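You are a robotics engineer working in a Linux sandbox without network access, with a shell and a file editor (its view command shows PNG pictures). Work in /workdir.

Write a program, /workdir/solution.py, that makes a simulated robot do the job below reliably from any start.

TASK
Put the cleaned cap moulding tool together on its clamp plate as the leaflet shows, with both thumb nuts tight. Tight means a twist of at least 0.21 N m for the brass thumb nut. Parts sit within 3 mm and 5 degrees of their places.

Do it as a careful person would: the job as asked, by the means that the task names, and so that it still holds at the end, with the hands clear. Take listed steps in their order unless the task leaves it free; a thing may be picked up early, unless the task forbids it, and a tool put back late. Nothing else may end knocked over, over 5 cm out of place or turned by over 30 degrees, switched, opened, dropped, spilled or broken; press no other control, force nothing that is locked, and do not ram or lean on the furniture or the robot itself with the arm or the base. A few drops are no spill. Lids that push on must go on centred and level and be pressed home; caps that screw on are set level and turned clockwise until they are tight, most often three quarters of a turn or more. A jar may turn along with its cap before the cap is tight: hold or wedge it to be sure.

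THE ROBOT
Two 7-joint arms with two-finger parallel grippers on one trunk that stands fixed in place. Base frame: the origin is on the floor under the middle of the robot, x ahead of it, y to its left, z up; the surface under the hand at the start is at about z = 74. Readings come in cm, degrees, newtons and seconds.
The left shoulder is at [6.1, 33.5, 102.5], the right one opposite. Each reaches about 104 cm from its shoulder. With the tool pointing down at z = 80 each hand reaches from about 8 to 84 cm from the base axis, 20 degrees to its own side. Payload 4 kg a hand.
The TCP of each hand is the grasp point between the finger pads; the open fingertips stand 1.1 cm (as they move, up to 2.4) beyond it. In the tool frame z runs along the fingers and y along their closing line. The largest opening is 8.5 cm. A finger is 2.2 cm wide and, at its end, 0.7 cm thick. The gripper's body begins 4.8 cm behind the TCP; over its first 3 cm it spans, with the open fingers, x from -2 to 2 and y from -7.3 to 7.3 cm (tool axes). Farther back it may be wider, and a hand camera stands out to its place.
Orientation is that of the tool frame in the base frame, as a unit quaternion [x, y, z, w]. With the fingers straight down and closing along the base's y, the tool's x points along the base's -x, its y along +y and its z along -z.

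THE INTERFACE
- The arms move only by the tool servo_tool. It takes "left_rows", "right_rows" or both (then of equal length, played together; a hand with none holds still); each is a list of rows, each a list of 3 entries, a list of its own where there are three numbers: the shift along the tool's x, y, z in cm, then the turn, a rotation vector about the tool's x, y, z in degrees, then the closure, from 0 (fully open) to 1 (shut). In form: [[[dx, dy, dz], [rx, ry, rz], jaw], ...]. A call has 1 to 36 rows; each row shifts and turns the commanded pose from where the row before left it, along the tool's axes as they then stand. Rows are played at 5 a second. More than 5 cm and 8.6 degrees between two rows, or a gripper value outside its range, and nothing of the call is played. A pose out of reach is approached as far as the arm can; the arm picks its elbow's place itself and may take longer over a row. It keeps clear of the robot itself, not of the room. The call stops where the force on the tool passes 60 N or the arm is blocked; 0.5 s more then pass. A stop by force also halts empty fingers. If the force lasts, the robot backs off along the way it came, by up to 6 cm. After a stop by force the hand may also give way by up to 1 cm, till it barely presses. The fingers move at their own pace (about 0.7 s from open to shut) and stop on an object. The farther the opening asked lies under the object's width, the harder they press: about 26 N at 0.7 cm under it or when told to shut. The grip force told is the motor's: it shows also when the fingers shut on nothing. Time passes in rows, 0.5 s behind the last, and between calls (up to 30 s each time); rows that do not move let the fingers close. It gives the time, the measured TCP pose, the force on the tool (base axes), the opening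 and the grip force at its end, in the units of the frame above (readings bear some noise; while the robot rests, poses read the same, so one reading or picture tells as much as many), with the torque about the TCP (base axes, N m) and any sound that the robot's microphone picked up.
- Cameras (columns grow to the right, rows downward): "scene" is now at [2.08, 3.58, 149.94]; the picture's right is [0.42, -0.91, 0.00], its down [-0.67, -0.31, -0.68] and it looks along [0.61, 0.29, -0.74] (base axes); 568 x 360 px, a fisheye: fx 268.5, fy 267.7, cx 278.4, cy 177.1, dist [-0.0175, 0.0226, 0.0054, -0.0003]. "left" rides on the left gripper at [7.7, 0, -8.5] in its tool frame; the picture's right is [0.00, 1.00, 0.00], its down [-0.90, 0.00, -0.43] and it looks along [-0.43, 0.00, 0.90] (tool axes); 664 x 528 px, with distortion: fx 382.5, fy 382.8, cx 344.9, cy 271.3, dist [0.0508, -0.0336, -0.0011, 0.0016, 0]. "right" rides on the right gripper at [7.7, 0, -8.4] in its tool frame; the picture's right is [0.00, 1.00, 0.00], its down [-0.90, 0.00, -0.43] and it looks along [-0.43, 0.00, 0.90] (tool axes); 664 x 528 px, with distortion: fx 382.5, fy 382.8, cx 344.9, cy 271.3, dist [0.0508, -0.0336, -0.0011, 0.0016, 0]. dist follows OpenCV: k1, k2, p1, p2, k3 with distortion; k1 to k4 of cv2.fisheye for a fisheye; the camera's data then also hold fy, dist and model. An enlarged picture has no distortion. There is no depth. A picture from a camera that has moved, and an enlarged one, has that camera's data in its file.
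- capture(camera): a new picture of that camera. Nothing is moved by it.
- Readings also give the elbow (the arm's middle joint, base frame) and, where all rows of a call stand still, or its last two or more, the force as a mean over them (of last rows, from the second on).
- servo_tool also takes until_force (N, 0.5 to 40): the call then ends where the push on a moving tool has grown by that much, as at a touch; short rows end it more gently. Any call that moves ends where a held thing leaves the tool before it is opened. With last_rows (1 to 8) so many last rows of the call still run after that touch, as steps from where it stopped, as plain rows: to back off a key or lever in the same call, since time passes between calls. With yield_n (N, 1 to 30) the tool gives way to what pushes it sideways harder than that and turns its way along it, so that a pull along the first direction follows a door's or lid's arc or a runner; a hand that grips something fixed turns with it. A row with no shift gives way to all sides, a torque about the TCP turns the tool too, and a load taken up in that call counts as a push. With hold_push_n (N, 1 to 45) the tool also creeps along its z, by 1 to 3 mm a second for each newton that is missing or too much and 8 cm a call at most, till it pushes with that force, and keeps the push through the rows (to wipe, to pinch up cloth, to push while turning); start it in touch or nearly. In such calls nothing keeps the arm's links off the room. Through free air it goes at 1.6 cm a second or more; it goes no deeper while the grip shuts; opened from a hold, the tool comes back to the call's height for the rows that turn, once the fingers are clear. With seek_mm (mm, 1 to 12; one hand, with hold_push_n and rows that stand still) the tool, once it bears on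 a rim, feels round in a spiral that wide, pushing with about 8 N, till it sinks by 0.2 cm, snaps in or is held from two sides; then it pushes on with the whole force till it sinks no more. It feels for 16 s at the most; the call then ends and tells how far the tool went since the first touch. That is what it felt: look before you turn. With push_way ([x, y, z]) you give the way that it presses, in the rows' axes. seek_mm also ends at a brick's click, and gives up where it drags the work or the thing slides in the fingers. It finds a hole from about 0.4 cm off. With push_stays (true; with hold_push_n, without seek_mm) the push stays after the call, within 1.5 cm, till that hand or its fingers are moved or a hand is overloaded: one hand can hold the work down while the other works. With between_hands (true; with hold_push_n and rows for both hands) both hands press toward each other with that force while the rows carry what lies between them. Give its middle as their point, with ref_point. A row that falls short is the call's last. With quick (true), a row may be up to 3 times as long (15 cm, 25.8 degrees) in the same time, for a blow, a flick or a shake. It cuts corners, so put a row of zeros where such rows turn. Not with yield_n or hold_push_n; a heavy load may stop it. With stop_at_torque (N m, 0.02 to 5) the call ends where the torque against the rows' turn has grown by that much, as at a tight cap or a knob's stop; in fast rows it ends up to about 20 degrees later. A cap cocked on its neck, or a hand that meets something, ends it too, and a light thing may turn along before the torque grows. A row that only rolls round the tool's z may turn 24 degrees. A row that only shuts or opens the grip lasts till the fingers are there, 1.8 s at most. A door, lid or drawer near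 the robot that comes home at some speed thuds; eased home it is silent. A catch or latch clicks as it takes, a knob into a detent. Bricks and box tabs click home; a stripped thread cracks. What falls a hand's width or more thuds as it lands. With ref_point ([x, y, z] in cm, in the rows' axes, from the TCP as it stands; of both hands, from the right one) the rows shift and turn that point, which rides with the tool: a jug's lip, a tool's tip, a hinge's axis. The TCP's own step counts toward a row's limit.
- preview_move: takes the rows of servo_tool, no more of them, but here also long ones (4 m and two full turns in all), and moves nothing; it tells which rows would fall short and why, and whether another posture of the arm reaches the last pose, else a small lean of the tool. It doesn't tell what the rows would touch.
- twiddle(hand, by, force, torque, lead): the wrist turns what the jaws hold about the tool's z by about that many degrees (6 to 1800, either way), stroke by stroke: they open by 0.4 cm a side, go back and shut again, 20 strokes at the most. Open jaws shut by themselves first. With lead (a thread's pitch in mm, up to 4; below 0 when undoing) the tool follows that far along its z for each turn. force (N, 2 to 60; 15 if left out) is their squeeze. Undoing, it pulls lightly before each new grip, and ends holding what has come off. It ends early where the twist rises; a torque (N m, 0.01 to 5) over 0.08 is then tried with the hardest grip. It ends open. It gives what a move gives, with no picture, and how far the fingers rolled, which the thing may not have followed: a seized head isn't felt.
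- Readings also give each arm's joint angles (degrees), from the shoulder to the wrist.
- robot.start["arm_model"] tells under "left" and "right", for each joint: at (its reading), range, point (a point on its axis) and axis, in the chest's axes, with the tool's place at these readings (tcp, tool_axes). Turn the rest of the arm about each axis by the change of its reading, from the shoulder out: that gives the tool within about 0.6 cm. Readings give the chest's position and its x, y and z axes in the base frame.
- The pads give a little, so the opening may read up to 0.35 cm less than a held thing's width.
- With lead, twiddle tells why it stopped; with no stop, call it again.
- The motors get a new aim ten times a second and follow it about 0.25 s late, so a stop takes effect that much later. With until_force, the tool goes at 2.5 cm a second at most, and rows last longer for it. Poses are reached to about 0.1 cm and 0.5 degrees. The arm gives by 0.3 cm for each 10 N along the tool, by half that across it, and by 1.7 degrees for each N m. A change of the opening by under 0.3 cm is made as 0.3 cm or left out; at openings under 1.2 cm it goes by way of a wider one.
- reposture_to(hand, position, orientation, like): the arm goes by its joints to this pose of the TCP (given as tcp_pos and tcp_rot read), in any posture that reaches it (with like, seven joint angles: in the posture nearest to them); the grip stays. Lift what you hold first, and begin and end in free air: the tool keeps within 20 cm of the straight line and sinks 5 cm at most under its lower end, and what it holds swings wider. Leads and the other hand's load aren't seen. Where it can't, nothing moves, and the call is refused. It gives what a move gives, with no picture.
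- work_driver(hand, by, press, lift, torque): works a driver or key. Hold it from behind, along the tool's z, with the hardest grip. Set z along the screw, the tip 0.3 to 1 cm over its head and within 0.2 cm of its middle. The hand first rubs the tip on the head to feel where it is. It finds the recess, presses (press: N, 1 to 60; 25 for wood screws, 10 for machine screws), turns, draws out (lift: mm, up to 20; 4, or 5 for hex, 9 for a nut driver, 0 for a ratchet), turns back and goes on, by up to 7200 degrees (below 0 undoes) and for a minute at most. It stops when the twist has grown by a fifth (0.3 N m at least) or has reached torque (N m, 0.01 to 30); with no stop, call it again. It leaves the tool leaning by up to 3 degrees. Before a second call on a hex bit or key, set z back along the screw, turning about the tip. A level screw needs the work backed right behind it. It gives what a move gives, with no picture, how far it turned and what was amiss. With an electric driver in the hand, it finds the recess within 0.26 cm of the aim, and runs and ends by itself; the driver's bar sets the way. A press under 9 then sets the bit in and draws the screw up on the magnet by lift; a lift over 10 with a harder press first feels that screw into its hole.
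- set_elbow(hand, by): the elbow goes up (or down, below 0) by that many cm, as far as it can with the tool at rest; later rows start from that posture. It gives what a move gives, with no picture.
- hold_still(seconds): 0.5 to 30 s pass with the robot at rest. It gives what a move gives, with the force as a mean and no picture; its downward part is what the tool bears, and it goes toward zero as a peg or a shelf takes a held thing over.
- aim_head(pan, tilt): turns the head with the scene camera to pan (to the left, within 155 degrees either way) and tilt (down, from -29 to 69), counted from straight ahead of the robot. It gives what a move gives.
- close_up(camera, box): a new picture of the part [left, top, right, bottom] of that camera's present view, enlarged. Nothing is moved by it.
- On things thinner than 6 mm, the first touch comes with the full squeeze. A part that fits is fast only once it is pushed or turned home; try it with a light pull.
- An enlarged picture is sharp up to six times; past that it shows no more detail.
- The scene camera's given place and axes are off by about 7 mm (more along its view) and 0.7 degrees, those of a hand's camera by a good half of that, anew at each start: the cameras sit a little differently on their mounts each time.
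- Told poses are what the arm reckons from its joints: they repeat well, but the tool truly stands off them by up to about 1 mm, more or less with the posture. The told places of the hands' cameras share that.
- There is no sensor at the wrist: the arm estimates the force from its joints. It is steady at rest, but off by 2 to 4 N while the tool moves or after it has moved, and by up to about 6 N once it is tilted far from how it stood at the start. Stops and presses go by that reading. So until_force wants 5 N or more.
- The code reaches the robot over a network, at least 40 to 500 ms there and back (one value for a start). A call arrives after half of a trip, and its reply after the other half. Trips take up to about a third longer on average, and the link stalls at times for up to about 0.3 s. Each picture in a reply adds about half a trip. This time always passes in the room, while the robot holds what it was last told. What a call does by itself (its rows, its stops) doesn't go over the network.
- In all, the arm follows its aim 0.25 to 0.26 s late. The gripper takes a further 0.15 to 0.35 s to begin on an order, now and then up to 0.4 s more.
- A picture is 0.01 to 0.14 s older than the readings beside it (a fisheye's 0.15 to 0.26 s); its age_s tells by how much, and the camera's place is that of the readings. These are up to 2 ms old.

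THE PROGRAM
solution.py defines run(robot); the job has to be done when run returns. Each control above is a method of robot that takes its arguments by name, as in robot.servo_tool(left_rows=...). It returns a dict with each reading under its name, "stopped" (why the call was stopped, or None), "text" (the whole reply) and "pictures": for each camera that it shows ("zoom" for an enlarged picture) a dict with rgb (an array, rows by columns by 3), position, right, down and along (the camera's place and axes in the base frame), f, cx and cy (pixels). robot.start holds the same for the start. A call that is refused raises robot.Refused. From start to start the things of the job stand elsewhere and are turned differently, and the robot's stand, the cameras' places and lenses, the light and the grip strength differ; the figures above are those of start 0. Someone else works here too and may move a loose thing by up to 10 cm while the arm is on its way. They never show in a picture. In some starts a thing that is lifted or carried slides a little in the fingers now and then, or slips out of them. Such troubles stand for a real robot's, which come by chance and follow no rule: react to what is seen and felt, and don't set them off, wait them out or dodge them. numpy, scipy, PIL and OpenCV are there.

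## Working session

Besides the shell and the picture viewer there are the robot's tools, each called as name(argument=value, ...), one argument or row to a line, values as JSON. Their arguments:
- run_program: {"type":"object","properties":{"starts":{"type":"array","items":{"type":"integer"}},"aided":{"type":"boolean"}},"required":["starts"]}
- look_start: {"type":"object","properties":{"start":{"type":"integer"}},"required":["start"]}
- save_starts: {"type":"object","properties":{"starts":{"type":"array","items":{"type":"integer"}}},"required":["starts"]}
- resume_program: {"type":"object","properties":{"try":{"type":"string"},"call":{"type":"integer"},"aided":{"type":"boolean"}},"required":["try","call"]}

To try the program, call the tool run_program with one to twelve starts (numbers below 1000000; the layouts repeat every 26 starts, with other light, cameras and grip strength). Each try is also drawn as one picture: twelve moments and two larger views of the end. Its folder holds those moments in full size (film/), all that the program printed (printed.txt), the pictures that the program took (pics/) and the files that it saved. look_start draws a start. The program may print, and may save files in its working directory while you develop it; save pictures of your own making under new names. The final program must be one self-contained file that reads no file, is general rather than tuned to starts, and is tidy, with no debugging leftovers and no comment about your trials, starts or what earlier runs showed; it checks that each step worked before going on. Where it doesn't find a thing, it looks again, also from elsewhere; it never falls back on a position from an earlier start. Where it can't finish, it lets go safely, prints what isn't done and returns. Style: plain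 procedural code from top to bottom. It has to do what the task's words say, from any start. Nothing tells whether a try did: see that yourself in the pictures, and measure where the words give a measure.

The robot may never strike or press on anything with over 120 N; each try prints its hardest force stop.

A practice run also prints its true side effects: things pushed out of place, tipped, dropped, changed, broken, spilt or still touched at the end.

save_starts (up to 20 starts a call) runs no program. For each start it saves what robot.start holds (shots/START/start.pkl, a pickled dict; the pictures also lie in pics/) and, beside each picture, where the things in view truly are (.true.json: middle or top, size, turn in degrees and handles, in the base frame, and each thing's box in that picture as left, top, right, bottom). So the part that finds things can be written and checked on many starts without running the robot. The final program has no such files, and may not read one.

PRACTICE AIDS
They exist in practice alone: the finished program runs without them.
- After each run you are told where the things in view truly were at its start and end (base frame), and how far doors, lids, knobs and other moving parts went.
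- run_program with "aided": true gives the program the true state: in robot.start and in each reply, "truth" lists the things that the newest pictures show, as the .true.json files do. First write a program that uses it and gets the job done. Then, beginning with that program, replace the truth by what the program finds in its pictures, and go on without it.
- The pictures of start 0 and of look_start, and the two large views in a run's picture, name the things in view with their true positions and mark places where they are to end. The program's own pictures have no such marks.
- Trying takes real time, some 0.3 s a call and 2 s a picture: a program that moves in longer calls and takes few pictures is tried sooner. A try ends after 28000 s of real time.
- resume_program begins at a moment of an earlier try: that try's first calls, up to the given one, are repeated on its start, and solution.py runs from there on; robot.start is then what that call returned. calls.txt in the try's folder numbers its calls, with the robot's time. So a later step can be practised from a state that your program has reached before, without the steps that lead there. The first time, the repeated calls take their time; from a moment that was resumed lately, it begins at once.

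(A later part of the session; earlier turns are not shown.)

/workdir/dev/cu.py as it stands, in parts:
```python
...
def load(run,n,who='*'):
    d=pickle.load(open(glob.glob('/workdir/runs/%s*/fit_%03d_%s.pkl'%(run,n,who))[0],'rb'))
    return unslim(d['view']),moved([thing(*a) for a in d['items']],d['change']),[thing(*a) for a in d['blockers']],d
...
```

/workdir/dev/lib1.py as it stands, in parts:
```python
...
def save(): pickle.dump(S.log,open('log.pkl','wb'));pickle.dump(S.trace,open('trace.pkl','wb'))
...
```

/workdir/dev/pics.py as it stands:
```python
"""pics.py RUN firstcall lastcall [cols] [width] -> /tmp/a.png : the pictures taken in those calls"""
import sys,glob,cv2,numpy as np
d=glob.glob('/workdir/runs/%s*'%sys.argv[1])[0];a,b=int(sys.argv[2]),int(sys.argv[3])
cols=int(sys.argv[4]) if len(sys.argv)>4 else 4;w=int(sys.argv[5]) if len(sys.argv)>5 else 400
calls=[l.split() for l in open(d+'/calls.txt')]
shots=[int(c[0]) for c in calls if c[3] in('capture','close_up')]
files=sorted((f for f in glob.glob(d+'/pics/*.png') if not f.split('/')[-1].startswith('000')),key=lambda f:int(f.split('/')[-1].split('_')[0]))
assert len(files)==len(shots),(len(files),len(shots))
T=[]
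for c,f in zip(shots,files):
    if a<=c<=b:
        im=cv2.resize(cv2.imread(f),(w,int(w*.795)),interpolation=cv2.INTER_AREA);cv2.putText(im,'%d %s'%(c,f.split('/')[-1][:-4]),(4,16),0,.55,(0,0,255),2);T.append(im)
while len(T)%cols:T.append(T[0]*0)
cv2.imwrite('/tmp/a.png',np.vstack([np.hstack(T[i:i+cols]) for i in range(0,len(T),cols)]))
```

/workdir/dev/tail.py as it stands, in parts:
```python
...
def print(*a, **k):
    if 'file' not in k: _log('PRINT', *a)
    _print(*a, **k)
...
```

View /tmp/a.png

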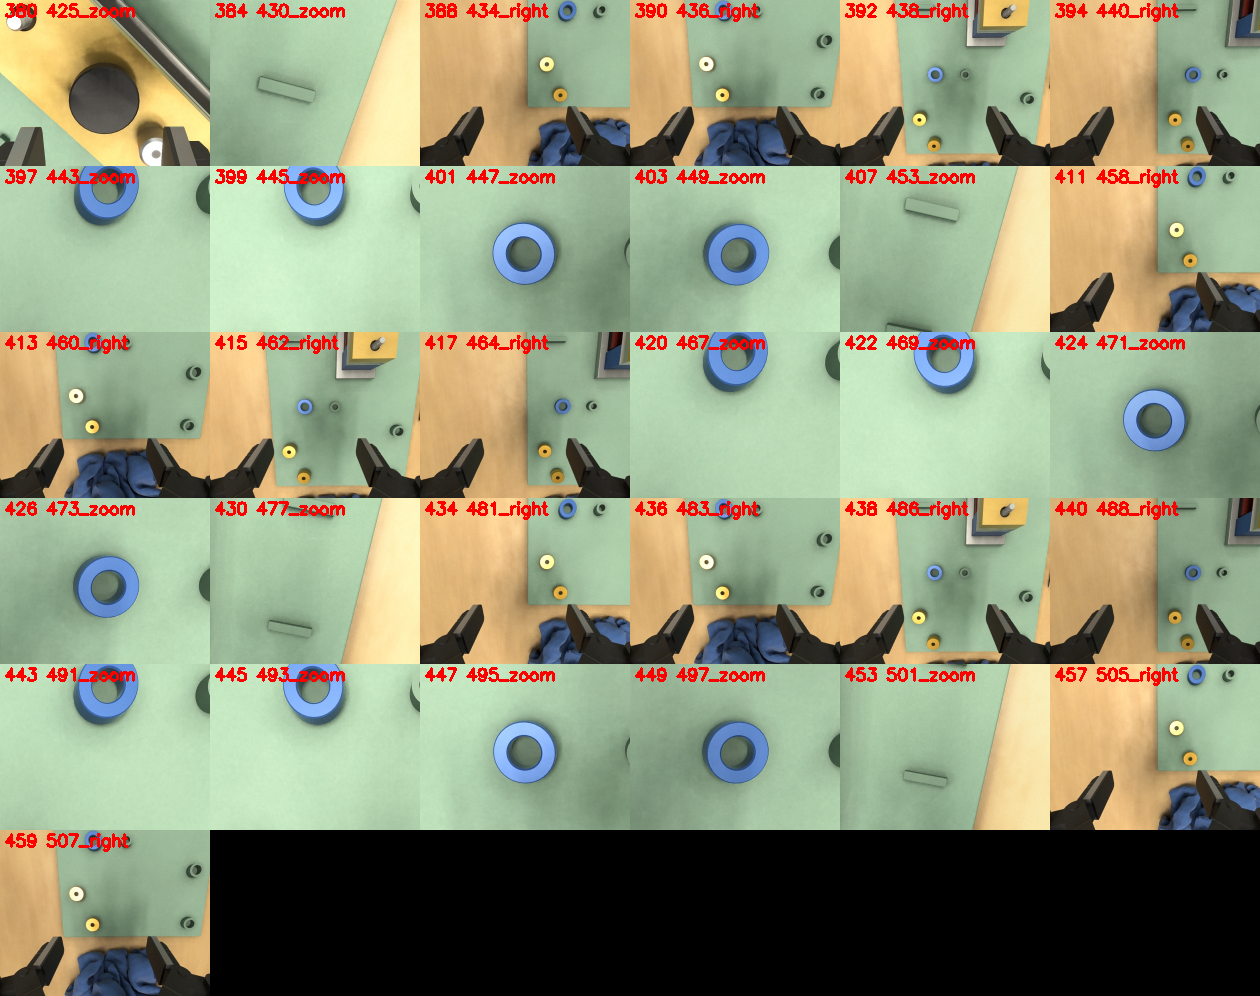

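```bash
cd /workdir; ls src; wc -l src/*; cat src/d_*.py
```

```text
a_model.py
b_vision.py
c_survey.py
d_motion.py
e_plan.py
f_job.py
  359 src/a_model.py
  245 src/b_vision.py
  297 src/c_survey.py
  199 src/d_motion.py
  266 src/e_plan.py
  656 src/f_job.py
 2022 total
# ------------------------------------------------------------------- moving

DOWN = pose(turn=(0, 180, 0))
SHOULDER, UPPER_ARM, FOREARM, WRIST = np.array([6.07, 33.5, 0]), 42.08, 31.43, 30.95
FULL_GAP = 8.5
HEADROOM = 1.4  # kept between what travels and what stands on the bench


class Trouble(Exception):
    """A step did not go as planned."""


def hand_pose(position, angles):
    """The tool's pose for a yaw, tilt and roll. A positive tilt raises the camera's side."""
    turn = Rotation.from_euler("ZYX", angles, degrees=True)
    return pose(position, turn.as_rotvec(degrees=True)) @ DOWN


def coordinates(hand, tool):
    """Position, yaw, tilt and roll of the tool, the yaw counted within the wrist's range."""
    yaw, tilt, roll = Rotation.from_matrix((tool @ DOWN)[:3, :3]).as_euler("ZYX", degrees=True)
    x, y, _ = carry(tool, -WRIST * UP) - hand.shoulder
    heading = np.degrees(np.arctan2(y, x))
    return np.r_[tool[:3, 3], heading + hand.side * (hand.side * (yaw - heading) % 360), tilt, roll]


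def strain(hand, tools):
    """How near the arm comes to its limits at each of the tool's poses: 0 at ease, 1 at a limit."""
    tools = np.reshape(tools, (-1, 4, 4))
    arm = tools[:, :3, 3] - WRIST * tools[:, :3, 2] - hand.shoulder
    reach = np.linalg.norm(arm, axis=1)
    way = arm / reach[:, None]
    along = (UPPER_ARM ** 2 - FOREARM ** 2 + reach ** 2) / (2 * reach)
    along = np.clip(along, 0, UPPER_ARM)[:, None]
    up = (UP - way * way[:, 2:]) / np.hypot(way[:, :1], way[:, 1:2])
    elbow = along * way + np.sqrt(UPPER_ARM ** 2 - along ** 2) * up
    x, y, z = np.einsum("ni,nij->jn", arm - elbow, tools[:, :3, :3])
    bend, roll = np.degrees([np.arctan2(np.hypot(x, y), z), np.abs(np.arctan2(y, x))])
    yaw = np.abs(np.angle((tools[:, :2, 0] @ (-1, -1j)) / (arm[:, :2] @ (1, 1j)), deg=True))
    return np.max([0 * reach, (reach - 67) / 6, (42 - reach) / 10, (roll - 115) / 45,
                   (45 - yaw) / 25, (bend - 95) / 18, (45 - bend) / 27], axis=0)


def read(job, reply):
    """Take over the readings of a reply, and give the reason if its call was stopped."""
    for hand in job.hands:
        turn = Rotation.from_quat(reply[hand.name + "_tcp_rot"]).as_rotvec(degrees=True)
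        hand.tool = pose(reply[hand.name + "_tcp_pos"], turn)
        hand.gap = reply[hand.name + "_finger_gap"]
        hand.twist = reply[hand.name + "_moment"][2]
        hand.roll = reply[hand.name + "_joint angles"][6]
        if hand.held:
            hand.held.at = hand.tool @ hand.hold
    return reply["stopped"]


def play(job, hand, poses, **options):
    """Take the tool through these poses; gives the reason if it was stopped on the way.

    Rows count from the commanded pose, so that is tracked as the hand's aim.
    """
    for first in range(0, len(poses), 36):
        stretch = poses[first:first + 36]
        steps = [inverse(a) @ b for a, b in zip([hand.aim] + stretch, stretch)]
        if np.linalg.norm(steps[0][:3, 3]) > 4.95 or np.linalg.norm(turn_of(steps[0])) > 8.5:
            return "it fell short of its way"
        options[hand.name + "_rows"] = [[step[:3, 3].tolist(), turn_of(step).tolist(), hand.jaw]
                                        for step in steps]
        stopped = read(job, job.robot.servo_tool(**options))
        drift = inverse(stretch[-1]) @ hand.tool
        if stopped or np.linalg.norm(drift[:3, 3]) > 0.2 or np.linalg.norm(turn_of(drift)) > 0.7:
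            hand.aim = hand.tool
        else:
            gain = 0.3 * (len(stretch) > 2)
            hand.aim = stretch[-1] @ pose(gain * drift[:3, 3], gain * turn_of(drift))
        if hand.held and (hand.gap < hand.width - 0.6 or "left the tool" in (stopped or "")):
            lost, hand.held = hand.held, None
            job.last_seen[lost.name] = middle(lost)
            raise Trouble(f"the {lost.name} slipped out of the fingers")
        if stopped:
            return stopped
    return None


def between(start, end, step):
    """Coordinates from just after the start to the end, no farther apart than one row may go."""
    way = end - start
    count = int(max(np.linalg.norm(way[:3]) / step, np.abs(way[3:]).sum() / 8) + 1)
    return [start + way * number / count for number in range(1, count + 1)]


def poses_of(path):
    return [hand_pose(point[:3], point[3:]) for point in path]


def glide(job, hand, goal, step, **options):
    """Move the tool straight to the goal, so many cm a row."""
    path = between(coordinates(hand, hand.aim), coordinates(hand, goal), step)
    return play(job, hand, poses_of(path), **options)


def set_gap(job, hand, gap):
    hand.jaw = float(np.clip(1 - gap / FULL_GAP, 0, 1))
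    play(job, hand, [hand.aim])


def standing(job):
    """Everything that the hands must keep clear of."""
    table = thing("table", pose((60, 0, job.table - 4)), solid("wood", (120, 240, 4)))
    return [table, job.mat or table] + job.assembly + job.loose + job.around


def body(item):
    """Points spread over a thing, also across its faces."""
    inner = grid((*item.shape.half, 0), 0.8)
    faces = carry(item.at, np.vstack([inner + UP * 0.05, inner + UP * (item.shape.height - 0.05)]))
    return np.vstack([hull(item), faces[distance(item, faces) < 0]])


def headroom(points, things):
    """How far the points must be raised to pass over the things."""
    lift = 0.0
    while (short := HEADROOM - distances(things, points + UP * lift, HEADROOM).min()) > 0.05:
        lift += max(short, 0.5)
    return lift


def route(job, hand, corners, extra):
    """A path over the bench by way of these corners, clear of all that is known to stand there.

    Away from its ends it also passes over low things that are not known, and by so much extra.
    """
    points, things = hand_points(hand.gap)[::2], standing(job)
    if hand.held:
        points = np.vstack([points, body(thing(hand.held.name, hand.hold))])
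    track = [corners[0]]
    for corner in corners[1:]:
        track += between(track[-1], corner, 3.0 if hand.held else 4.0)
    track, needed = np.array(track), []
    for point, tool in zip(track, poses_of(track)):
        there = carry(tool, points)
        lift = headroom(there, things)
        if min(np.linalg.norm(point[:2] - end[:2]) for end in track[[0, -1]]) > 2.5:
            lift = max(lift, job.table + (4.2 if hand.held else 8.5) - there[:, 2].min()) + extra
        needed.append(point[2] + lift)
    ridge = np.minimum(np.maximum.accumulate(needed), np.maximum.accumulate(needed[::-1])[::-1])
    track[:, 2] = np.maximum(ridge, np.maximum(np.r_[ridge[1:], 0], np.r_[0, ridge[:-1]]))
    path = between(corners[0], track[0], 1.0)
    for point in track[1:]:
        path += between(path[-1], point, 4.8)
    return poses_of(path + between(path[-1], np.r_[track[-1, :2], needed[-1], track[-1, 3:]], 1.5))


def hover(job, hand, goal):
    """Bring the tool to the goal, or to as little above it as keeps everything clear."""
    for extra in (0, 4, 8):
        start, end = coordinates(hand, hand.aim), coordinates(hand, goal)
        nearer = (start + end) / 2
        nearer[:2] = (2 * nearer[:2] + (40, 25 * hand.side)) / 3
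        path = route(job, hand, [start, end], extra)
        if strain(hand, path).max() > 1.1:
            path = min(path, route(job, hand, [start, nearer, end], extra),
                       key=lambda path: np.maximum(strain(hand, path) - 1, 0).sum())
        stopped = play(job, hand, path)
        if not stopped:
            return
    raise Trouble(f"the {hand.name} arm was stopped: {stopped}")


def take_turn(job, hand):
    """Park the other hand at its own side of the bench, so that this one can work."""
    for other in job.hands:
        if other is not hand and not other.parked:
            park(job, other)
    hand.parked = False


def park(job, hand):
    hover(job, hand, hand_pose((45, 45 * hand.side, job.table + 26), (90 * hand.side, 0, 0)))
    hand.parked = True


def look(job, hand, points=None):
    """A view from the hand's camera, enlarged around these points if they fill little of it."""
    size, box = np.array(hand.lens["rgb"].shape[1::-1]), None
    if points is not None:
        local = carry(inverse(hand.tool @ hand.eye @ hand.mount), points)
        pixels = (hand.lens["cx"], hand.lens["cy"]) + hand.lens["f"] * local[:, :2] / local[:, 2:]
        half = size / 2 * max(np.max((np.ptp(pixels, axis=0) + 40) / size), 1 / 5)
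        centre = np.clip((pixels.min(0) + pixels.max(0)) / 2, half + 1, size - half - 1)
        if half[0] < 0.36 * size[0]:
            box = np.r_[centre - half, centre + half].astype(int).tolist()
    if box:
        picture = job.robot.close_up(camera=hand.name, box=box)["pictures"]["zoom"]
    else:
        picture = job.robot.capture(camera=hand.name)["pictures"][hand.name]
    return make_view(picture, hand, hand.tool, hand.gap)
```

```bash
cd /workdir; cat src/e_*.py
```

```text
# ----------------------------------------------------------- choosing a grip

SPARE = 1.0  # the fingers come and go this much wider than the part
OVERREACH = 0.5  # where there is room, they go this far past a narrow band for a safer hold
HANDS_APART = 2.8  # along a plate that passes from one hand to the other
TILTS = (-41, 56)  # of the tool about the closing line, within which the hand clears the bench


def contact_length(tool, width, foot, top):
    """The length of a part's axis, between those heights, that lies between the pads."""
    x, _, z = carry(inverse(tool), np.linspace(foot, top, 60)[:, None] * UP).T
    beyond = np.maximum([np.abs(x) - PAD_HALF + PAD_CORNER, z - tip_depth(width) + PAD_CORNER], 0)
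    return (top - foot) * np.mean(np.hypot(*beyond) < PAD_CORNER)


@lru_cache
def grips(name):
    """Ways to hold a part: the tool's pose in its frame, the width, the tilt to its axis, a cost.

    The pads' corners go so deep along a band of the part, and so far past its axis.
    As a last resort, a plate is taken off its middle and a turned part by its end faces.
    """
    shape, found = SHAPES[name], []
    bands = [(0, 2 * r, foot, top) for r, foot, top in shape.tiers if top - foot > 0.6]
    bands = bands or [(90 * side, shape.size[1 - side], 0, shape.height) for side in (0, 1)]
    tilts = range(-90, 91, 10) if shape.two_way else range(-170, 181, 10)
    for (quarter, width, foot, top), tilt in product(bands, tilts):
        if width + SPARE > FULL_GAP:
            continue
        turned, slant = hand_pose((0, 0, 0), (0, tilt, 0)), min(abs(tilt), 180 - abs(tilt))
        across, along = np.sign(round(turned[0, 2], 3)), (-1 if abs(tilt) <= 90 else 1)
        corners = carry(turned, [(x, 0, tip_depth(width)) for x in (-PAD_HALF, PAD_HALF)])
        start = top if along < 0 else foot
        full = min(top - foot - 0.03, 2 + slant / 40)
        depths = [full - less for less in (0, 0.2, 0.5, 0.9)]
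        depths += [full + OVERREACH * times for times in range(1, 2 + slant // 25) if full < 1.2]
        for depth, past in product(depths, (1.5, 0.8, 0.45) if slant > 20 else (1.5,)):
            x = across * (past - max(across * corners[:, 0]))
            z = start + along * (depth - max(along * corners[:, 2]))
            tool = spin(quarter) @ pose((x, 0, z)) @ turned
            contact = contact_length(tool, width, *sorted((start, start + along * depth)))
            room = distance(thing(name, inverse(tool)), hand_points(width + 0.1)).min()
            if min(contact, contact_length(tool, width, foot, top)) > 0.5 and room > 0:
                found.append(Record(at=tool, width=width, tilt=tilt, slant=slant, contact=contact))
    best = min(1.5, max(grip.contact for grip in found if not grip.tilt))
    for grip in found:
        grip.cost = (grip.slant / 25) ** 2 + 4 * max(0, 1 - grip.contact / best)
    offsets = np.arange(HANDS_APART / 2, shape.half[0] - PAD_HALF, 0.75) if is_plate(shape) else ()
    for grip, offset, side in product([grip for grip in found if not grip.slant], offsets, (-1, 1)):
        found.append(Record(at=shifted(grip.at, (side * offset, 0, 0)), width=grip.width,
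                            tilt=grip.tilt, contact=grip.contact, cost=grip.cost + 2.5 * offset))
    for past in (1.2, 0.8, 0.45) if shape.tiers else ():
        tool = pose(UP * shape.height / 2, (90, 0, 0)) @ pose(UP * (past - tip_depth(shape.height)))
        found.append(Record(at=tool, width=shape.height, tilt=90, contact=past, cost=14 - past))
    return found


def spins(shape, step=15):
    """The turns about its own axis that leave a part looking the same."""
    return [spin(angle) for angle in range(0, 360, 180 if shape.size else step)]


def best_place(hand, grip, places, rise, things, limit):
    """Among these poses of a part, the one where the hand has most ease and room, with its cost.

    The hand must also reach so much higher, and shuns poses in which it has failed before.
    Gives no pose if all cost more than the limit.
    """
    tools, best = np.array([place for place, _ in places]) @ grip.at, None
    tilt, roll = np.degrees(np.arcsin(np.clip(tools[:, 2, :2].T, -1, 1)))
    worst = np.maximum(strain(hand, tools), strain(hand, shifted(tools, UP * rise)))
    away = np.arccos(np.clip(-hand.side * tools[:, 1, 0], -1, 1))
    costs = np.array([cost for _, cost in places]) + 2 * worst ** 2 + abs(roll) / 4 + away / 7
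    for failed in hand.failed:
        costs += 3 * (np.abs(tools - failed) < (0.25, 0.25, 0.25, 1.2)).all(axis=(1, 2))
    downward = (tools[:, 2, 2] < 0) & (tilt > TILTS[0]) & (tilt < TILTS[1]) & (abs(roll) < 35)
    points = np.vstack([hand_points(grip.width + SPARE), hand_points(grip.width, 4)])
    for number in sorted(np.flatnonzero(downward & (worst < 1)), key=costs.__getitem__):
        if costs[number] >= limit:
            break
        there = carry(tools[number], points)
        if distances(things, there + UP * 0.1, 0.1).min() > 0.03:
            beside = distances(things, there + UP * 0.7, 0.8).min()
            cost = costs[number] + 5 * (0.8 - beside) ** 2
            if beside > 0.15 and cost < limit:
                best, limit = places[number][0], cost
    return best, limit


def ways_to_take(job, item, choice):
    """How a part can be taken where it lies: hand, grip and the part's turn, the cheapest first."""
    things, turns, ways = without(standing(job), item), spins(item.shape), []
    turns += [flip(item.shape) @ turn for turn in turns if item.shape.two_way]
    places = [(item.at @ turn, 0) for turn in turns]
    for hand, grip in product(job.hands, choice):
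        source, cost = best_place(hand, grip, places, 5, things, 14)
        if source is not None:
            ways.append(Record(hand=hand, grip=grip, source=inverse(item.at) @ source,
                               cost=cost + grip.cost + 0.2 * hand.parked))
    return sorted(ways, key=lambda way: way.cost)


def plan(job, item, ways, goals, rise, limit):
    """The cheapest of these ways to take the part to one of the goals (pose, cost), or None."""
    best, things = None, without(standing(job), item)
    for way in ways:
        if way.cost < limit:
            goal, cost = best_place(way.hand, way.grip, goals, rise, things, limit - way.cost)
            if goal is not None:
                limit = way.cost + cost
                best = Record(hand=way.hand, grip=way.grip, source=way.source, goal=goal,
                              cost=limit, seats=False)
    return best


def plan_seating(job, item, ways, seat, entry):
    """A way to take a part straight to its seat, or None. A nut needs the hand along its axis."""
    heights, guide = [(0, 0)], entry - seat[2, 3]
    if item.name == "thumb nut":
        heights, ways = [(NUT_TRAVEL, 0)], [way for way in ways if not way.grip.tilt]
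    elif guide > 1:
        heights.append((OVERREACH, 0.5))
    goals = [(job.assembly[0].at @ shifted(seat, UP * height) @ turn, cost)
             for height, cost in heights for turn in spins(item.shape)]
    return plan(job, item, ways, goals, guide + 2, 10)


def free_spots(job, item):
    """Level places with room for the part and the fingers, those handiest for both hands first."""
    things, spots = without(standing(job)[2:], item), []
    frame = job.assembly[0].at
    outline = body(thing(item.name, np.eye(4)))
    for shift in grid((24, 24, 0), 2.0):
        place = shifted(frame, shift)
        edge = distance(job.mat, np.array([[*place[:2, 3], job.table + 0.6]]))[0]
        corners = np.abs(carry(inverse(job.mat.at) @ place, outline))[:, :2] - job.mat.shape.half
        inside = cv2.pointPolygonTest(job.bench, place[:2, 3].tolist(), True)
        if corners.max() < -2.5 or (corners.max(1).min() > 3.5 and inside > 7):
            place[2, 3] = job.table + job.mat.shape.height * (edge < 0)
            room = distances(things, carry(place, outline), 5).min()
            if room > 2.5:
                spots.append((np.hypot(place[0, 3] - 48, place[1, 3] / 2) - 3 * room, place))
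    return [place for _, place in sorted(spots, key=lambda both: both[0])]


def rests(item, spot, leans):
    """Poses in which a part may be let go at that spot, each with a cost."""
    goals, axes = [], [(0, 1, 0)] + [(1, 0, 0)] * bool(item.shape.size)
    for lean, axis in product(sorted({*leans, *np.negative(leans)}), np.array(axes)):
        tipped = thing(item.name, pose(turn=lean * axis) @ pose(-UP * item.shape.height / 2))
        at = resting(tipped, 0)
        goals += [(spot @ spin(angle) @ at, (lean % 90 and abs(lean)) / 12)
                  for angle in range(0, 360, 180 if is_plate(item.shape) else 45)]
    return goals


def safe_leans(shape):
    """The leans from which a part falls back on its foot."""
    tipping = np.degrees(np.arctan2(shape.tiers[0][0] if shape.tiers else 0, shape.height / 2))
    return [lean for lean in (0, 10, 20) if lean <= 0.4 * tipping]


def plan_relay(job, item, ways):
    """A way to set a part down in a handier place or the right way up, or None.

    A part that cannot be stood up at once is first laid on its side, pointing to left or right.
    """
    lean = lean_of(item.at)
    spots = [spot for spot in free_spots(job, item)
             if lean > 10 or np.linalg.norm(spot[:2, 3] - item.at[:2, 3]) > 5][:60:10]
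    choices = [rests(item, spot, safe_leans(item.shape)) for spot in spots if lean < 120]
    choices += [[goal for goal in rests(item, spot, [90]) if abs(goal[0][1, 2]) > 0.95]
                for spot in spots if lean > 45]
    for goals in choices:
        move = plan(job, item, ways, goals, 4, 45)
        if move:
            return move
    return None


def plan_passing(job, item):
    """A way to take a face-down plate so that there is room for the other hand on it, or None."""
    choice = [grip for grip in grips(item.name) if grip.tilt == 180 and abs(grip.at[0, 3]) > 1.2]
    for way in ways_to_take(job, item, choice):
        return Record(hand=way.hand, grip=way.grip, source=way.source, goal=None, seats=False)
    return None


def plan_move(job, item, seat, entry):
    """A way to take a part to its seat, or else to a handier place or stance, or None."""
    if is_face_down(item):
        return plan_passing(job, item)
    ways = ways_to_take(job, item, grips(item.name))
    move = plan_seating(job, item, ways, seat, entry)
    if move:
        move.seats = True
    return move or plan_relay(job, item, ways)


def lanes(job, item):
    """Shifts by which a part can slide over the bench, the short ones into the open first.

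    Small loose parts that would be brushed on the way only count against a shift.
    """
    outline, things = body(item) + UP * 0.2, without(standing(job), item)
    firm = [other for other in things if other.shape.size] + job.assembly + job.around
    now, found = min(0, distances(things, outline, 0.1).min()) - 0.05, []
    for length, angle in product((3, 6, 10, 14), range(0, 360, 30)):
        shift = carry(heading_of(item.at) @ spin(angle), (length, 0, 0))
        lane = np.vstack([outline + part * shift for part in np.linspace(0, 1, 3 * length)])
        end = middle(item) + shift
        if (cv2.pointPolygonTest(job.bench, end[:2].tolist(), True) > 6
                and distances(firm, lane, 0.1).min() > now):
            brushes = distances(things, lane, 0.1).min() < now
            room = distances(things[2:], end[None], 7)[0]
            found.append((length / 5 + 2 * brushes - room + end[0] / 10, shift))
    return [shift for _, shift in sorted(found, key=lambda both: both[0])]


def place_behind(job, item, shift):
    """The hand and its pose from which the shut fingers can push a part by that shift, or None."""
    length, outline = np.linalg.norm(shift), hull(item)
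    point = middle(item) + shift / length * (((outline - middle(item)) @ shift).min() / length - 2)
    things = [item] + [other for part in np.linspace(0, 1 + 1 / length, int(length / 1.5) + 1)
                       for other in moved(without(standing(job), item), pose(-part * shift))]
    best, limit, heading = None, 14, np.degrees(np.arctan2(shift[1], shift[0]))
    for hand, tilt in product(job.hands, (0, -20, 20, 40)):
        grip = Record(at=hand_pose((0, 0, 0), (0, tilt, 0)) @ pose(-UP * tip_depth(0)), width=0)
        places = [(pose((*point[:2], outline[:, 2].min() + lift), (0, 0, heading + angle)),
                   abs(tilt) / 10 + lift)
                  for angle in range(0, 360, 90) for lift in np.arange(0.2, 1.3, 0.25)
                  if outline[:, 2].min() + lift < middle(item)[2] + 0.2]
        place, limit = best_place(hand, grip, places, 5, things, limit)
        if place is not None:
            best = Record(hand=hand, start=place @ grip.at, shift=shift)
    return best


def plan_push(job, item, seat, entry):
    """A way to push a part to where it can be gripped, else far from the tight spots, or None."""
    start, pushes = item.at, []
    for shift in lanes(job, item):
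        push = len(pushes) < 10 and place_behind(job, item, shift)
        if push:
            item.at = shifted(start, shift)
            move, item.at = plan_move(job, item, seat, entry), start
            if move:
                return push
            pushes.append(push)
    return max(pushes, default=None, key=lambda push: np.linalg.norm(
        middle(item) + push.shift - job.tight_spots, axis=1).min())


def plan_rest(job, hand):
    """A pose in which the held part can be set down, as it now sits in the fingers, or None."""
    item, grip = hand.held, Record(at=inverse(hand.hold), width=hand.width)
    spots = free_spots(job, item)[:90:3]
    safe, others = safe_leans(item.shape), [30, 60, 90, 120, 150, 180]
    for leans, height in ((safe, 0), (safe, OVERREACH), (others, 0)):
        for spot in shifted(np.reshape(spots, (-1, 4, 4)), UP * height):
            goal, _ = best_place(hand, grip, rests(item, spot, leans), 4, standing(job), 99)
            if goal is not None:
                return goal
    return None
```

```bash
cd /workdir; for f in runs/030_start25/pics/*zoom.json; do python - "$f" <<'E'
import sys,json
f=sys.argv[1]; n=int(f.split('/')[-1].split('_')[0])
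if 300<=n<=530:
    d=json.load(open(f)); print(n,{k:(d[k]) for k in d if k in('position','along','camera')})
E
done | head -70; python dev/pics.py 030_start25 270 381 8 160
```

```text
310 {'position': [77.84, -10.64, 94.14], 'along': [-0.1929, -0.1877, -0.9631]}
315 {'position': [65.94, 8.97, 99.82], 'along': [-0.067, -0.2586, -0.9637]}
322 {'position': [65.69, 7.99, 101.39], 'along': [-0.0715, -0.248, -0.9661]}
326 {'position': [54.93, -31.0, 88.9], 'along': [-0.579, -0.0024, -0.8154]}
338 {'position': [37.42, -40.04, 96.87], 'along': [0.0032, -0.1813, -0.9834]}
341 {'position': [47.42, -40.01, 96.88], 'along': [0.0019, -0.1809, -0.9835]}
343 {'position': [47.51, -28.02, 96.85], 'along': [0.002, -0.1814, -0.9834]}
345 {'position': [37.46, -27.99, 96.85], 'along': [0.0023, -0.1816, -0.9834]}
349 {'position': [46.55, -33.88, 92.55], 'along': [-0.1219, 0.1467, -0.9817]}
363 {'position': [37.6, -40.01, 97.47], 'along': [0.0004, -0.1785, -0.984]}
365 {'position': [47.59, -40.07, 97.49], 'along': [0.0008, -0.1788, -0.9839]}
367 {'position': [47.57, -28.01, 97.57], 'along': [0.0013, -0.1794, -0.9838]}
369 {'position': [37.62, -28.03, 97.56], 'along': [0.0014, -0.1796, -0.9838]}
374 {'position': [45.5, -31.83, 92.67], 'along': [-0.0521, 0.013, -0.9986]}
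387 {'position': [37.54, -40.04, 97.55], 'along': [0.0, -0.1848, -0.9828]}
389 {'position': [47.67, -39.97, 97.54], 'along': [-0.0035, -0.1827, -0.9832]}
392 {'position': [47.6, -28.0, 97.62], 'along': [-0.0027, -0.1835, -0.983]}
394 {'position': [37.58, -28.1, 97.53], 'along': [-0.0025, -0.1832, -0.9831]}
398 {'position': [36.56, -28.86, 95.72], 'along': [0.4482, -0.0969, -0.8887]}
404 {'position': [66.93, 9.73, 94.12], 'along': [-0.1849, -0.6896, -0.7003]}
410 {'position': [67.35, 11.33, 96.53], 'along': [-0.1804, -0.6904, -0.7005]}
414 {'position': [59.09, -18.31, 92.91], 'along': [-0.0019, -0.2683, -0.9633]}
419 {'position': [68.47, 10.99, 98.71], 'along': [-0.1828, -0.1903, -0.9646]}
425 {'position': [68.05, 10.35, 101.15], 'along': [-0.1888, -0.1874, -0.964]}
430 {'position': [53.85, -3.32, 97.74], 'along': [-0.1056, 0.4424, -0.8906]}
443 {'position': [47.3, -23.53, 97.6], 'along': [0.0014, -0.1809, -0.9835]}
445 {'position': [57.3, -23.47, 97.65], 'along': [0.0007, -0.181, -0.9835]}
447 {'position': [57.31, -11.44, 97.7], 'along': [0.0023, -0.1815, -0.9834]}
449 {'position': [47.32, -11.5, 97.63], 'along': [0.0024, -0.1809, -0.9835]}
453 {'position': [52.43, -0.47, 100.33], 'along': [-0.0795, 0.4389, -0.895]}
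467 {'position': [47.33, -23.49, 97.65], 'along': [-0.0034, -0.1797, -0.9837]}
469 {'position': [57.32, -23.4, 97.63], 'along': [-0.0034, -0.1808, -0.9835]}
471 {'position': [57.33, -11.42, 97.7], 'along': [-0.0027, -0.1811, -0.9835]}
473 {'position': [47.29, -11.53, 97.64], 'along': [-0.0024, -0.1811, -0.9834]}
477 {'position': [51.4, 1.98, 101.85], 'along': [-0.0646, 0.4373, -0.897]}
491 {'position': [47.27, -23.47, 97.61], 'along': [0.0005, -0.1791, -0.9838]}
493 {'position': [57.29, -23.48, 97.67], 'along': [0.0004, -0.1794, -0.9838]}
495 {'position': [57.31, -11.46, 97.68], 'along': [0.0017, -0.1801, -0.9836]}
497 {'position': [47.29, -11.52, 97.65], 'along': [0.0017, -0.1794, -0.9838]}
501 {'position': [50.76, 3.25, 102.87], 'along': [-0.0586, 0.4348, -0.8986]}
514 {'position': [47.28, -23.45, 97.68], 'along': [0.0016, -0.1814, -0.9834]}
517 {'position': [57.32, -23.39, 97.63], 'along': [-0.0032, -0.1821, -0.9833]}
519 {'position': [57.27, -11.41, 97.64], 'along': [-0.0024, -0.1819, -0.9833]}
521 {'position': [47.23, -11.41, 97.65], 'along': [0.0017, -0.1819, -0.9834]}
525 {'position': [50.7, 0.79, 103.26], 'along': [-0.0477, 0.4328, -0.9002]}
```

View /tmp/a.png

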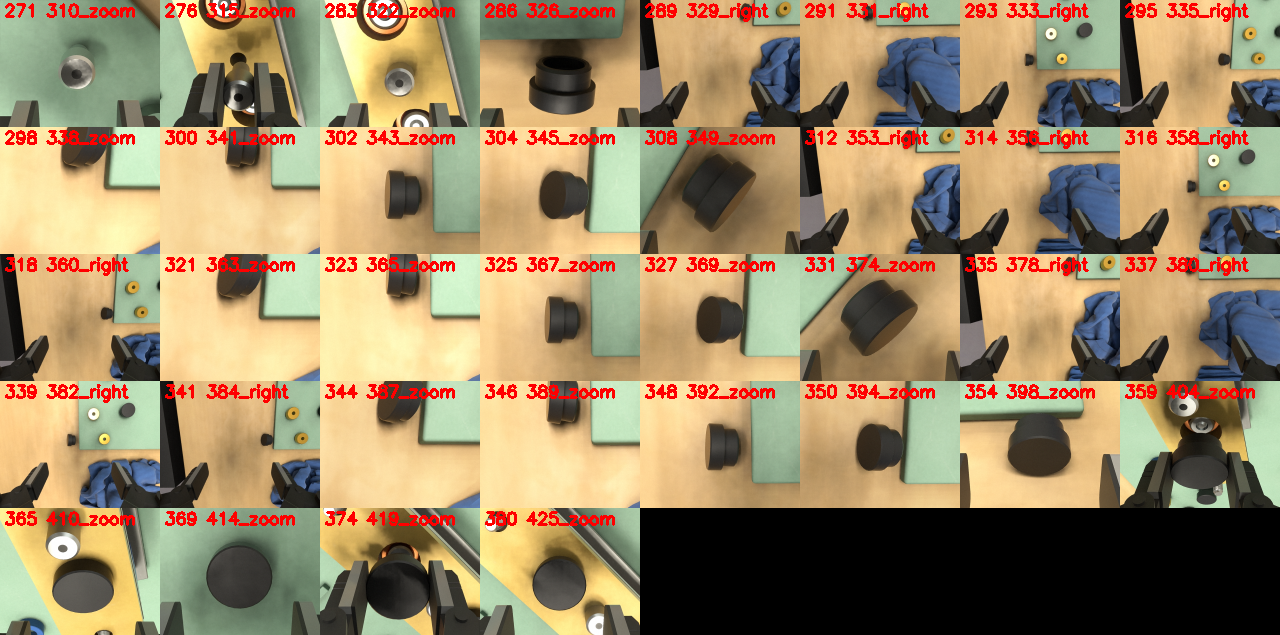

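```bash
cd /workdir; python - <<'E'
from PIL import Image
import glob
fs=sorted(glob.glob('runs/030_start25/film/*.png'))
print(fs)
sel=[fs[i] for i in (1,4,7,8,9,11)]
ims=[Image.open(f).convert('RGB') for f in sel]
w,h=ims[0].size
W=Image.new('RGB',(w*2,h*3))
for i,im in enumerate(ims): W.paste(im,((i%2)*w,(i//2)*h))
W.save('/tmp/a.png'); print(W.size)
E
cat dev/build.py; ls dev; ls shots
```

```text
['runs/030_start25/film/00_0s.png', 'runs/030_start25/film/01_38s.png', 'runs/030_start25/film/02_100s.png', 'runs/030_start25/film/03_149s.png', 'runs/030_start25/film/04_241s.png', 'runs/030_start25/film/05_332s.png', 'runs/030_start25/film/06_421s.png', 'runs/030_start25/film/07_592s.png', 'runs/030_start25/film/08_827s.png', 'runs/030_start25/film/09_1021s.png', 'runs/030_start25/film/10_1193s.png', 'runs/030_start25/film/11_1330s.png']
(1280, 1200)
"""build.py [final] [resume=RUN:PART[:SEARCHCALL]] [last=N] [calls=N] [nodraw] [extra=file]"""
import sys,glob,pickle
s=''.join(open(f).read() for f in sorted(glob.glob('/workdir/src/[a-z]_*.py')))
o=dict((a.split('=')+[True])[:2] for a in sys.argv[1:])
if 'final' not in o:
    R=None
    if 'resume' in o:
        r,k,*c=o['resume'].split(':');R=(r+'*',int(k));f=glob.glob('/workdir/runs/%s/job_%02d.pkl'%R)[0]
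        print('resume try',f.split('/')[3],'call',c or pickle.load(open(f,'rb'))[1]);R+=tuple(map(int,c))
    s+='\nRESUME=%r;LAST=%s;DRAW=%s;RES=%s;CALLS=%s\n'%(R,o.get('last',99),'nodraw' not in o,'res' in o,o.get('calls',9999))
    if 'extra' in o: s+=open(o['extra']).read()
    s+=open('/workdir/dev/tail.py').read()
compile(s,'s','exec');open('/workdir/solution.py','w').write(s)
build.py
cal.pkl
cal0.py
cal1.pkl
cal1.py
col.py
cu.py
data.py
drop.py
dropx.py
e1.py
e2.py
e3.py
e4.py
ed.py
fing.py
fing2.py
fits.py
flipx.py
geo.py
leaf.py
lg.sh
lib0.py
lib1.py
meas.py
meas2.py
meas3.py
meas4.py
mont.py
nutx.py
nuty.py
pics.py
slips.py
t1.py
t2.py
t3.py
t4.py
t5.py
tail.py
tp.py
tp2.py
tp3.py
tv.py
vis0.py
x1.py
x2.py
0
1
10
11
12
13
14
15
16
17
18
19
2
3
4
5
6
7
8
9
```

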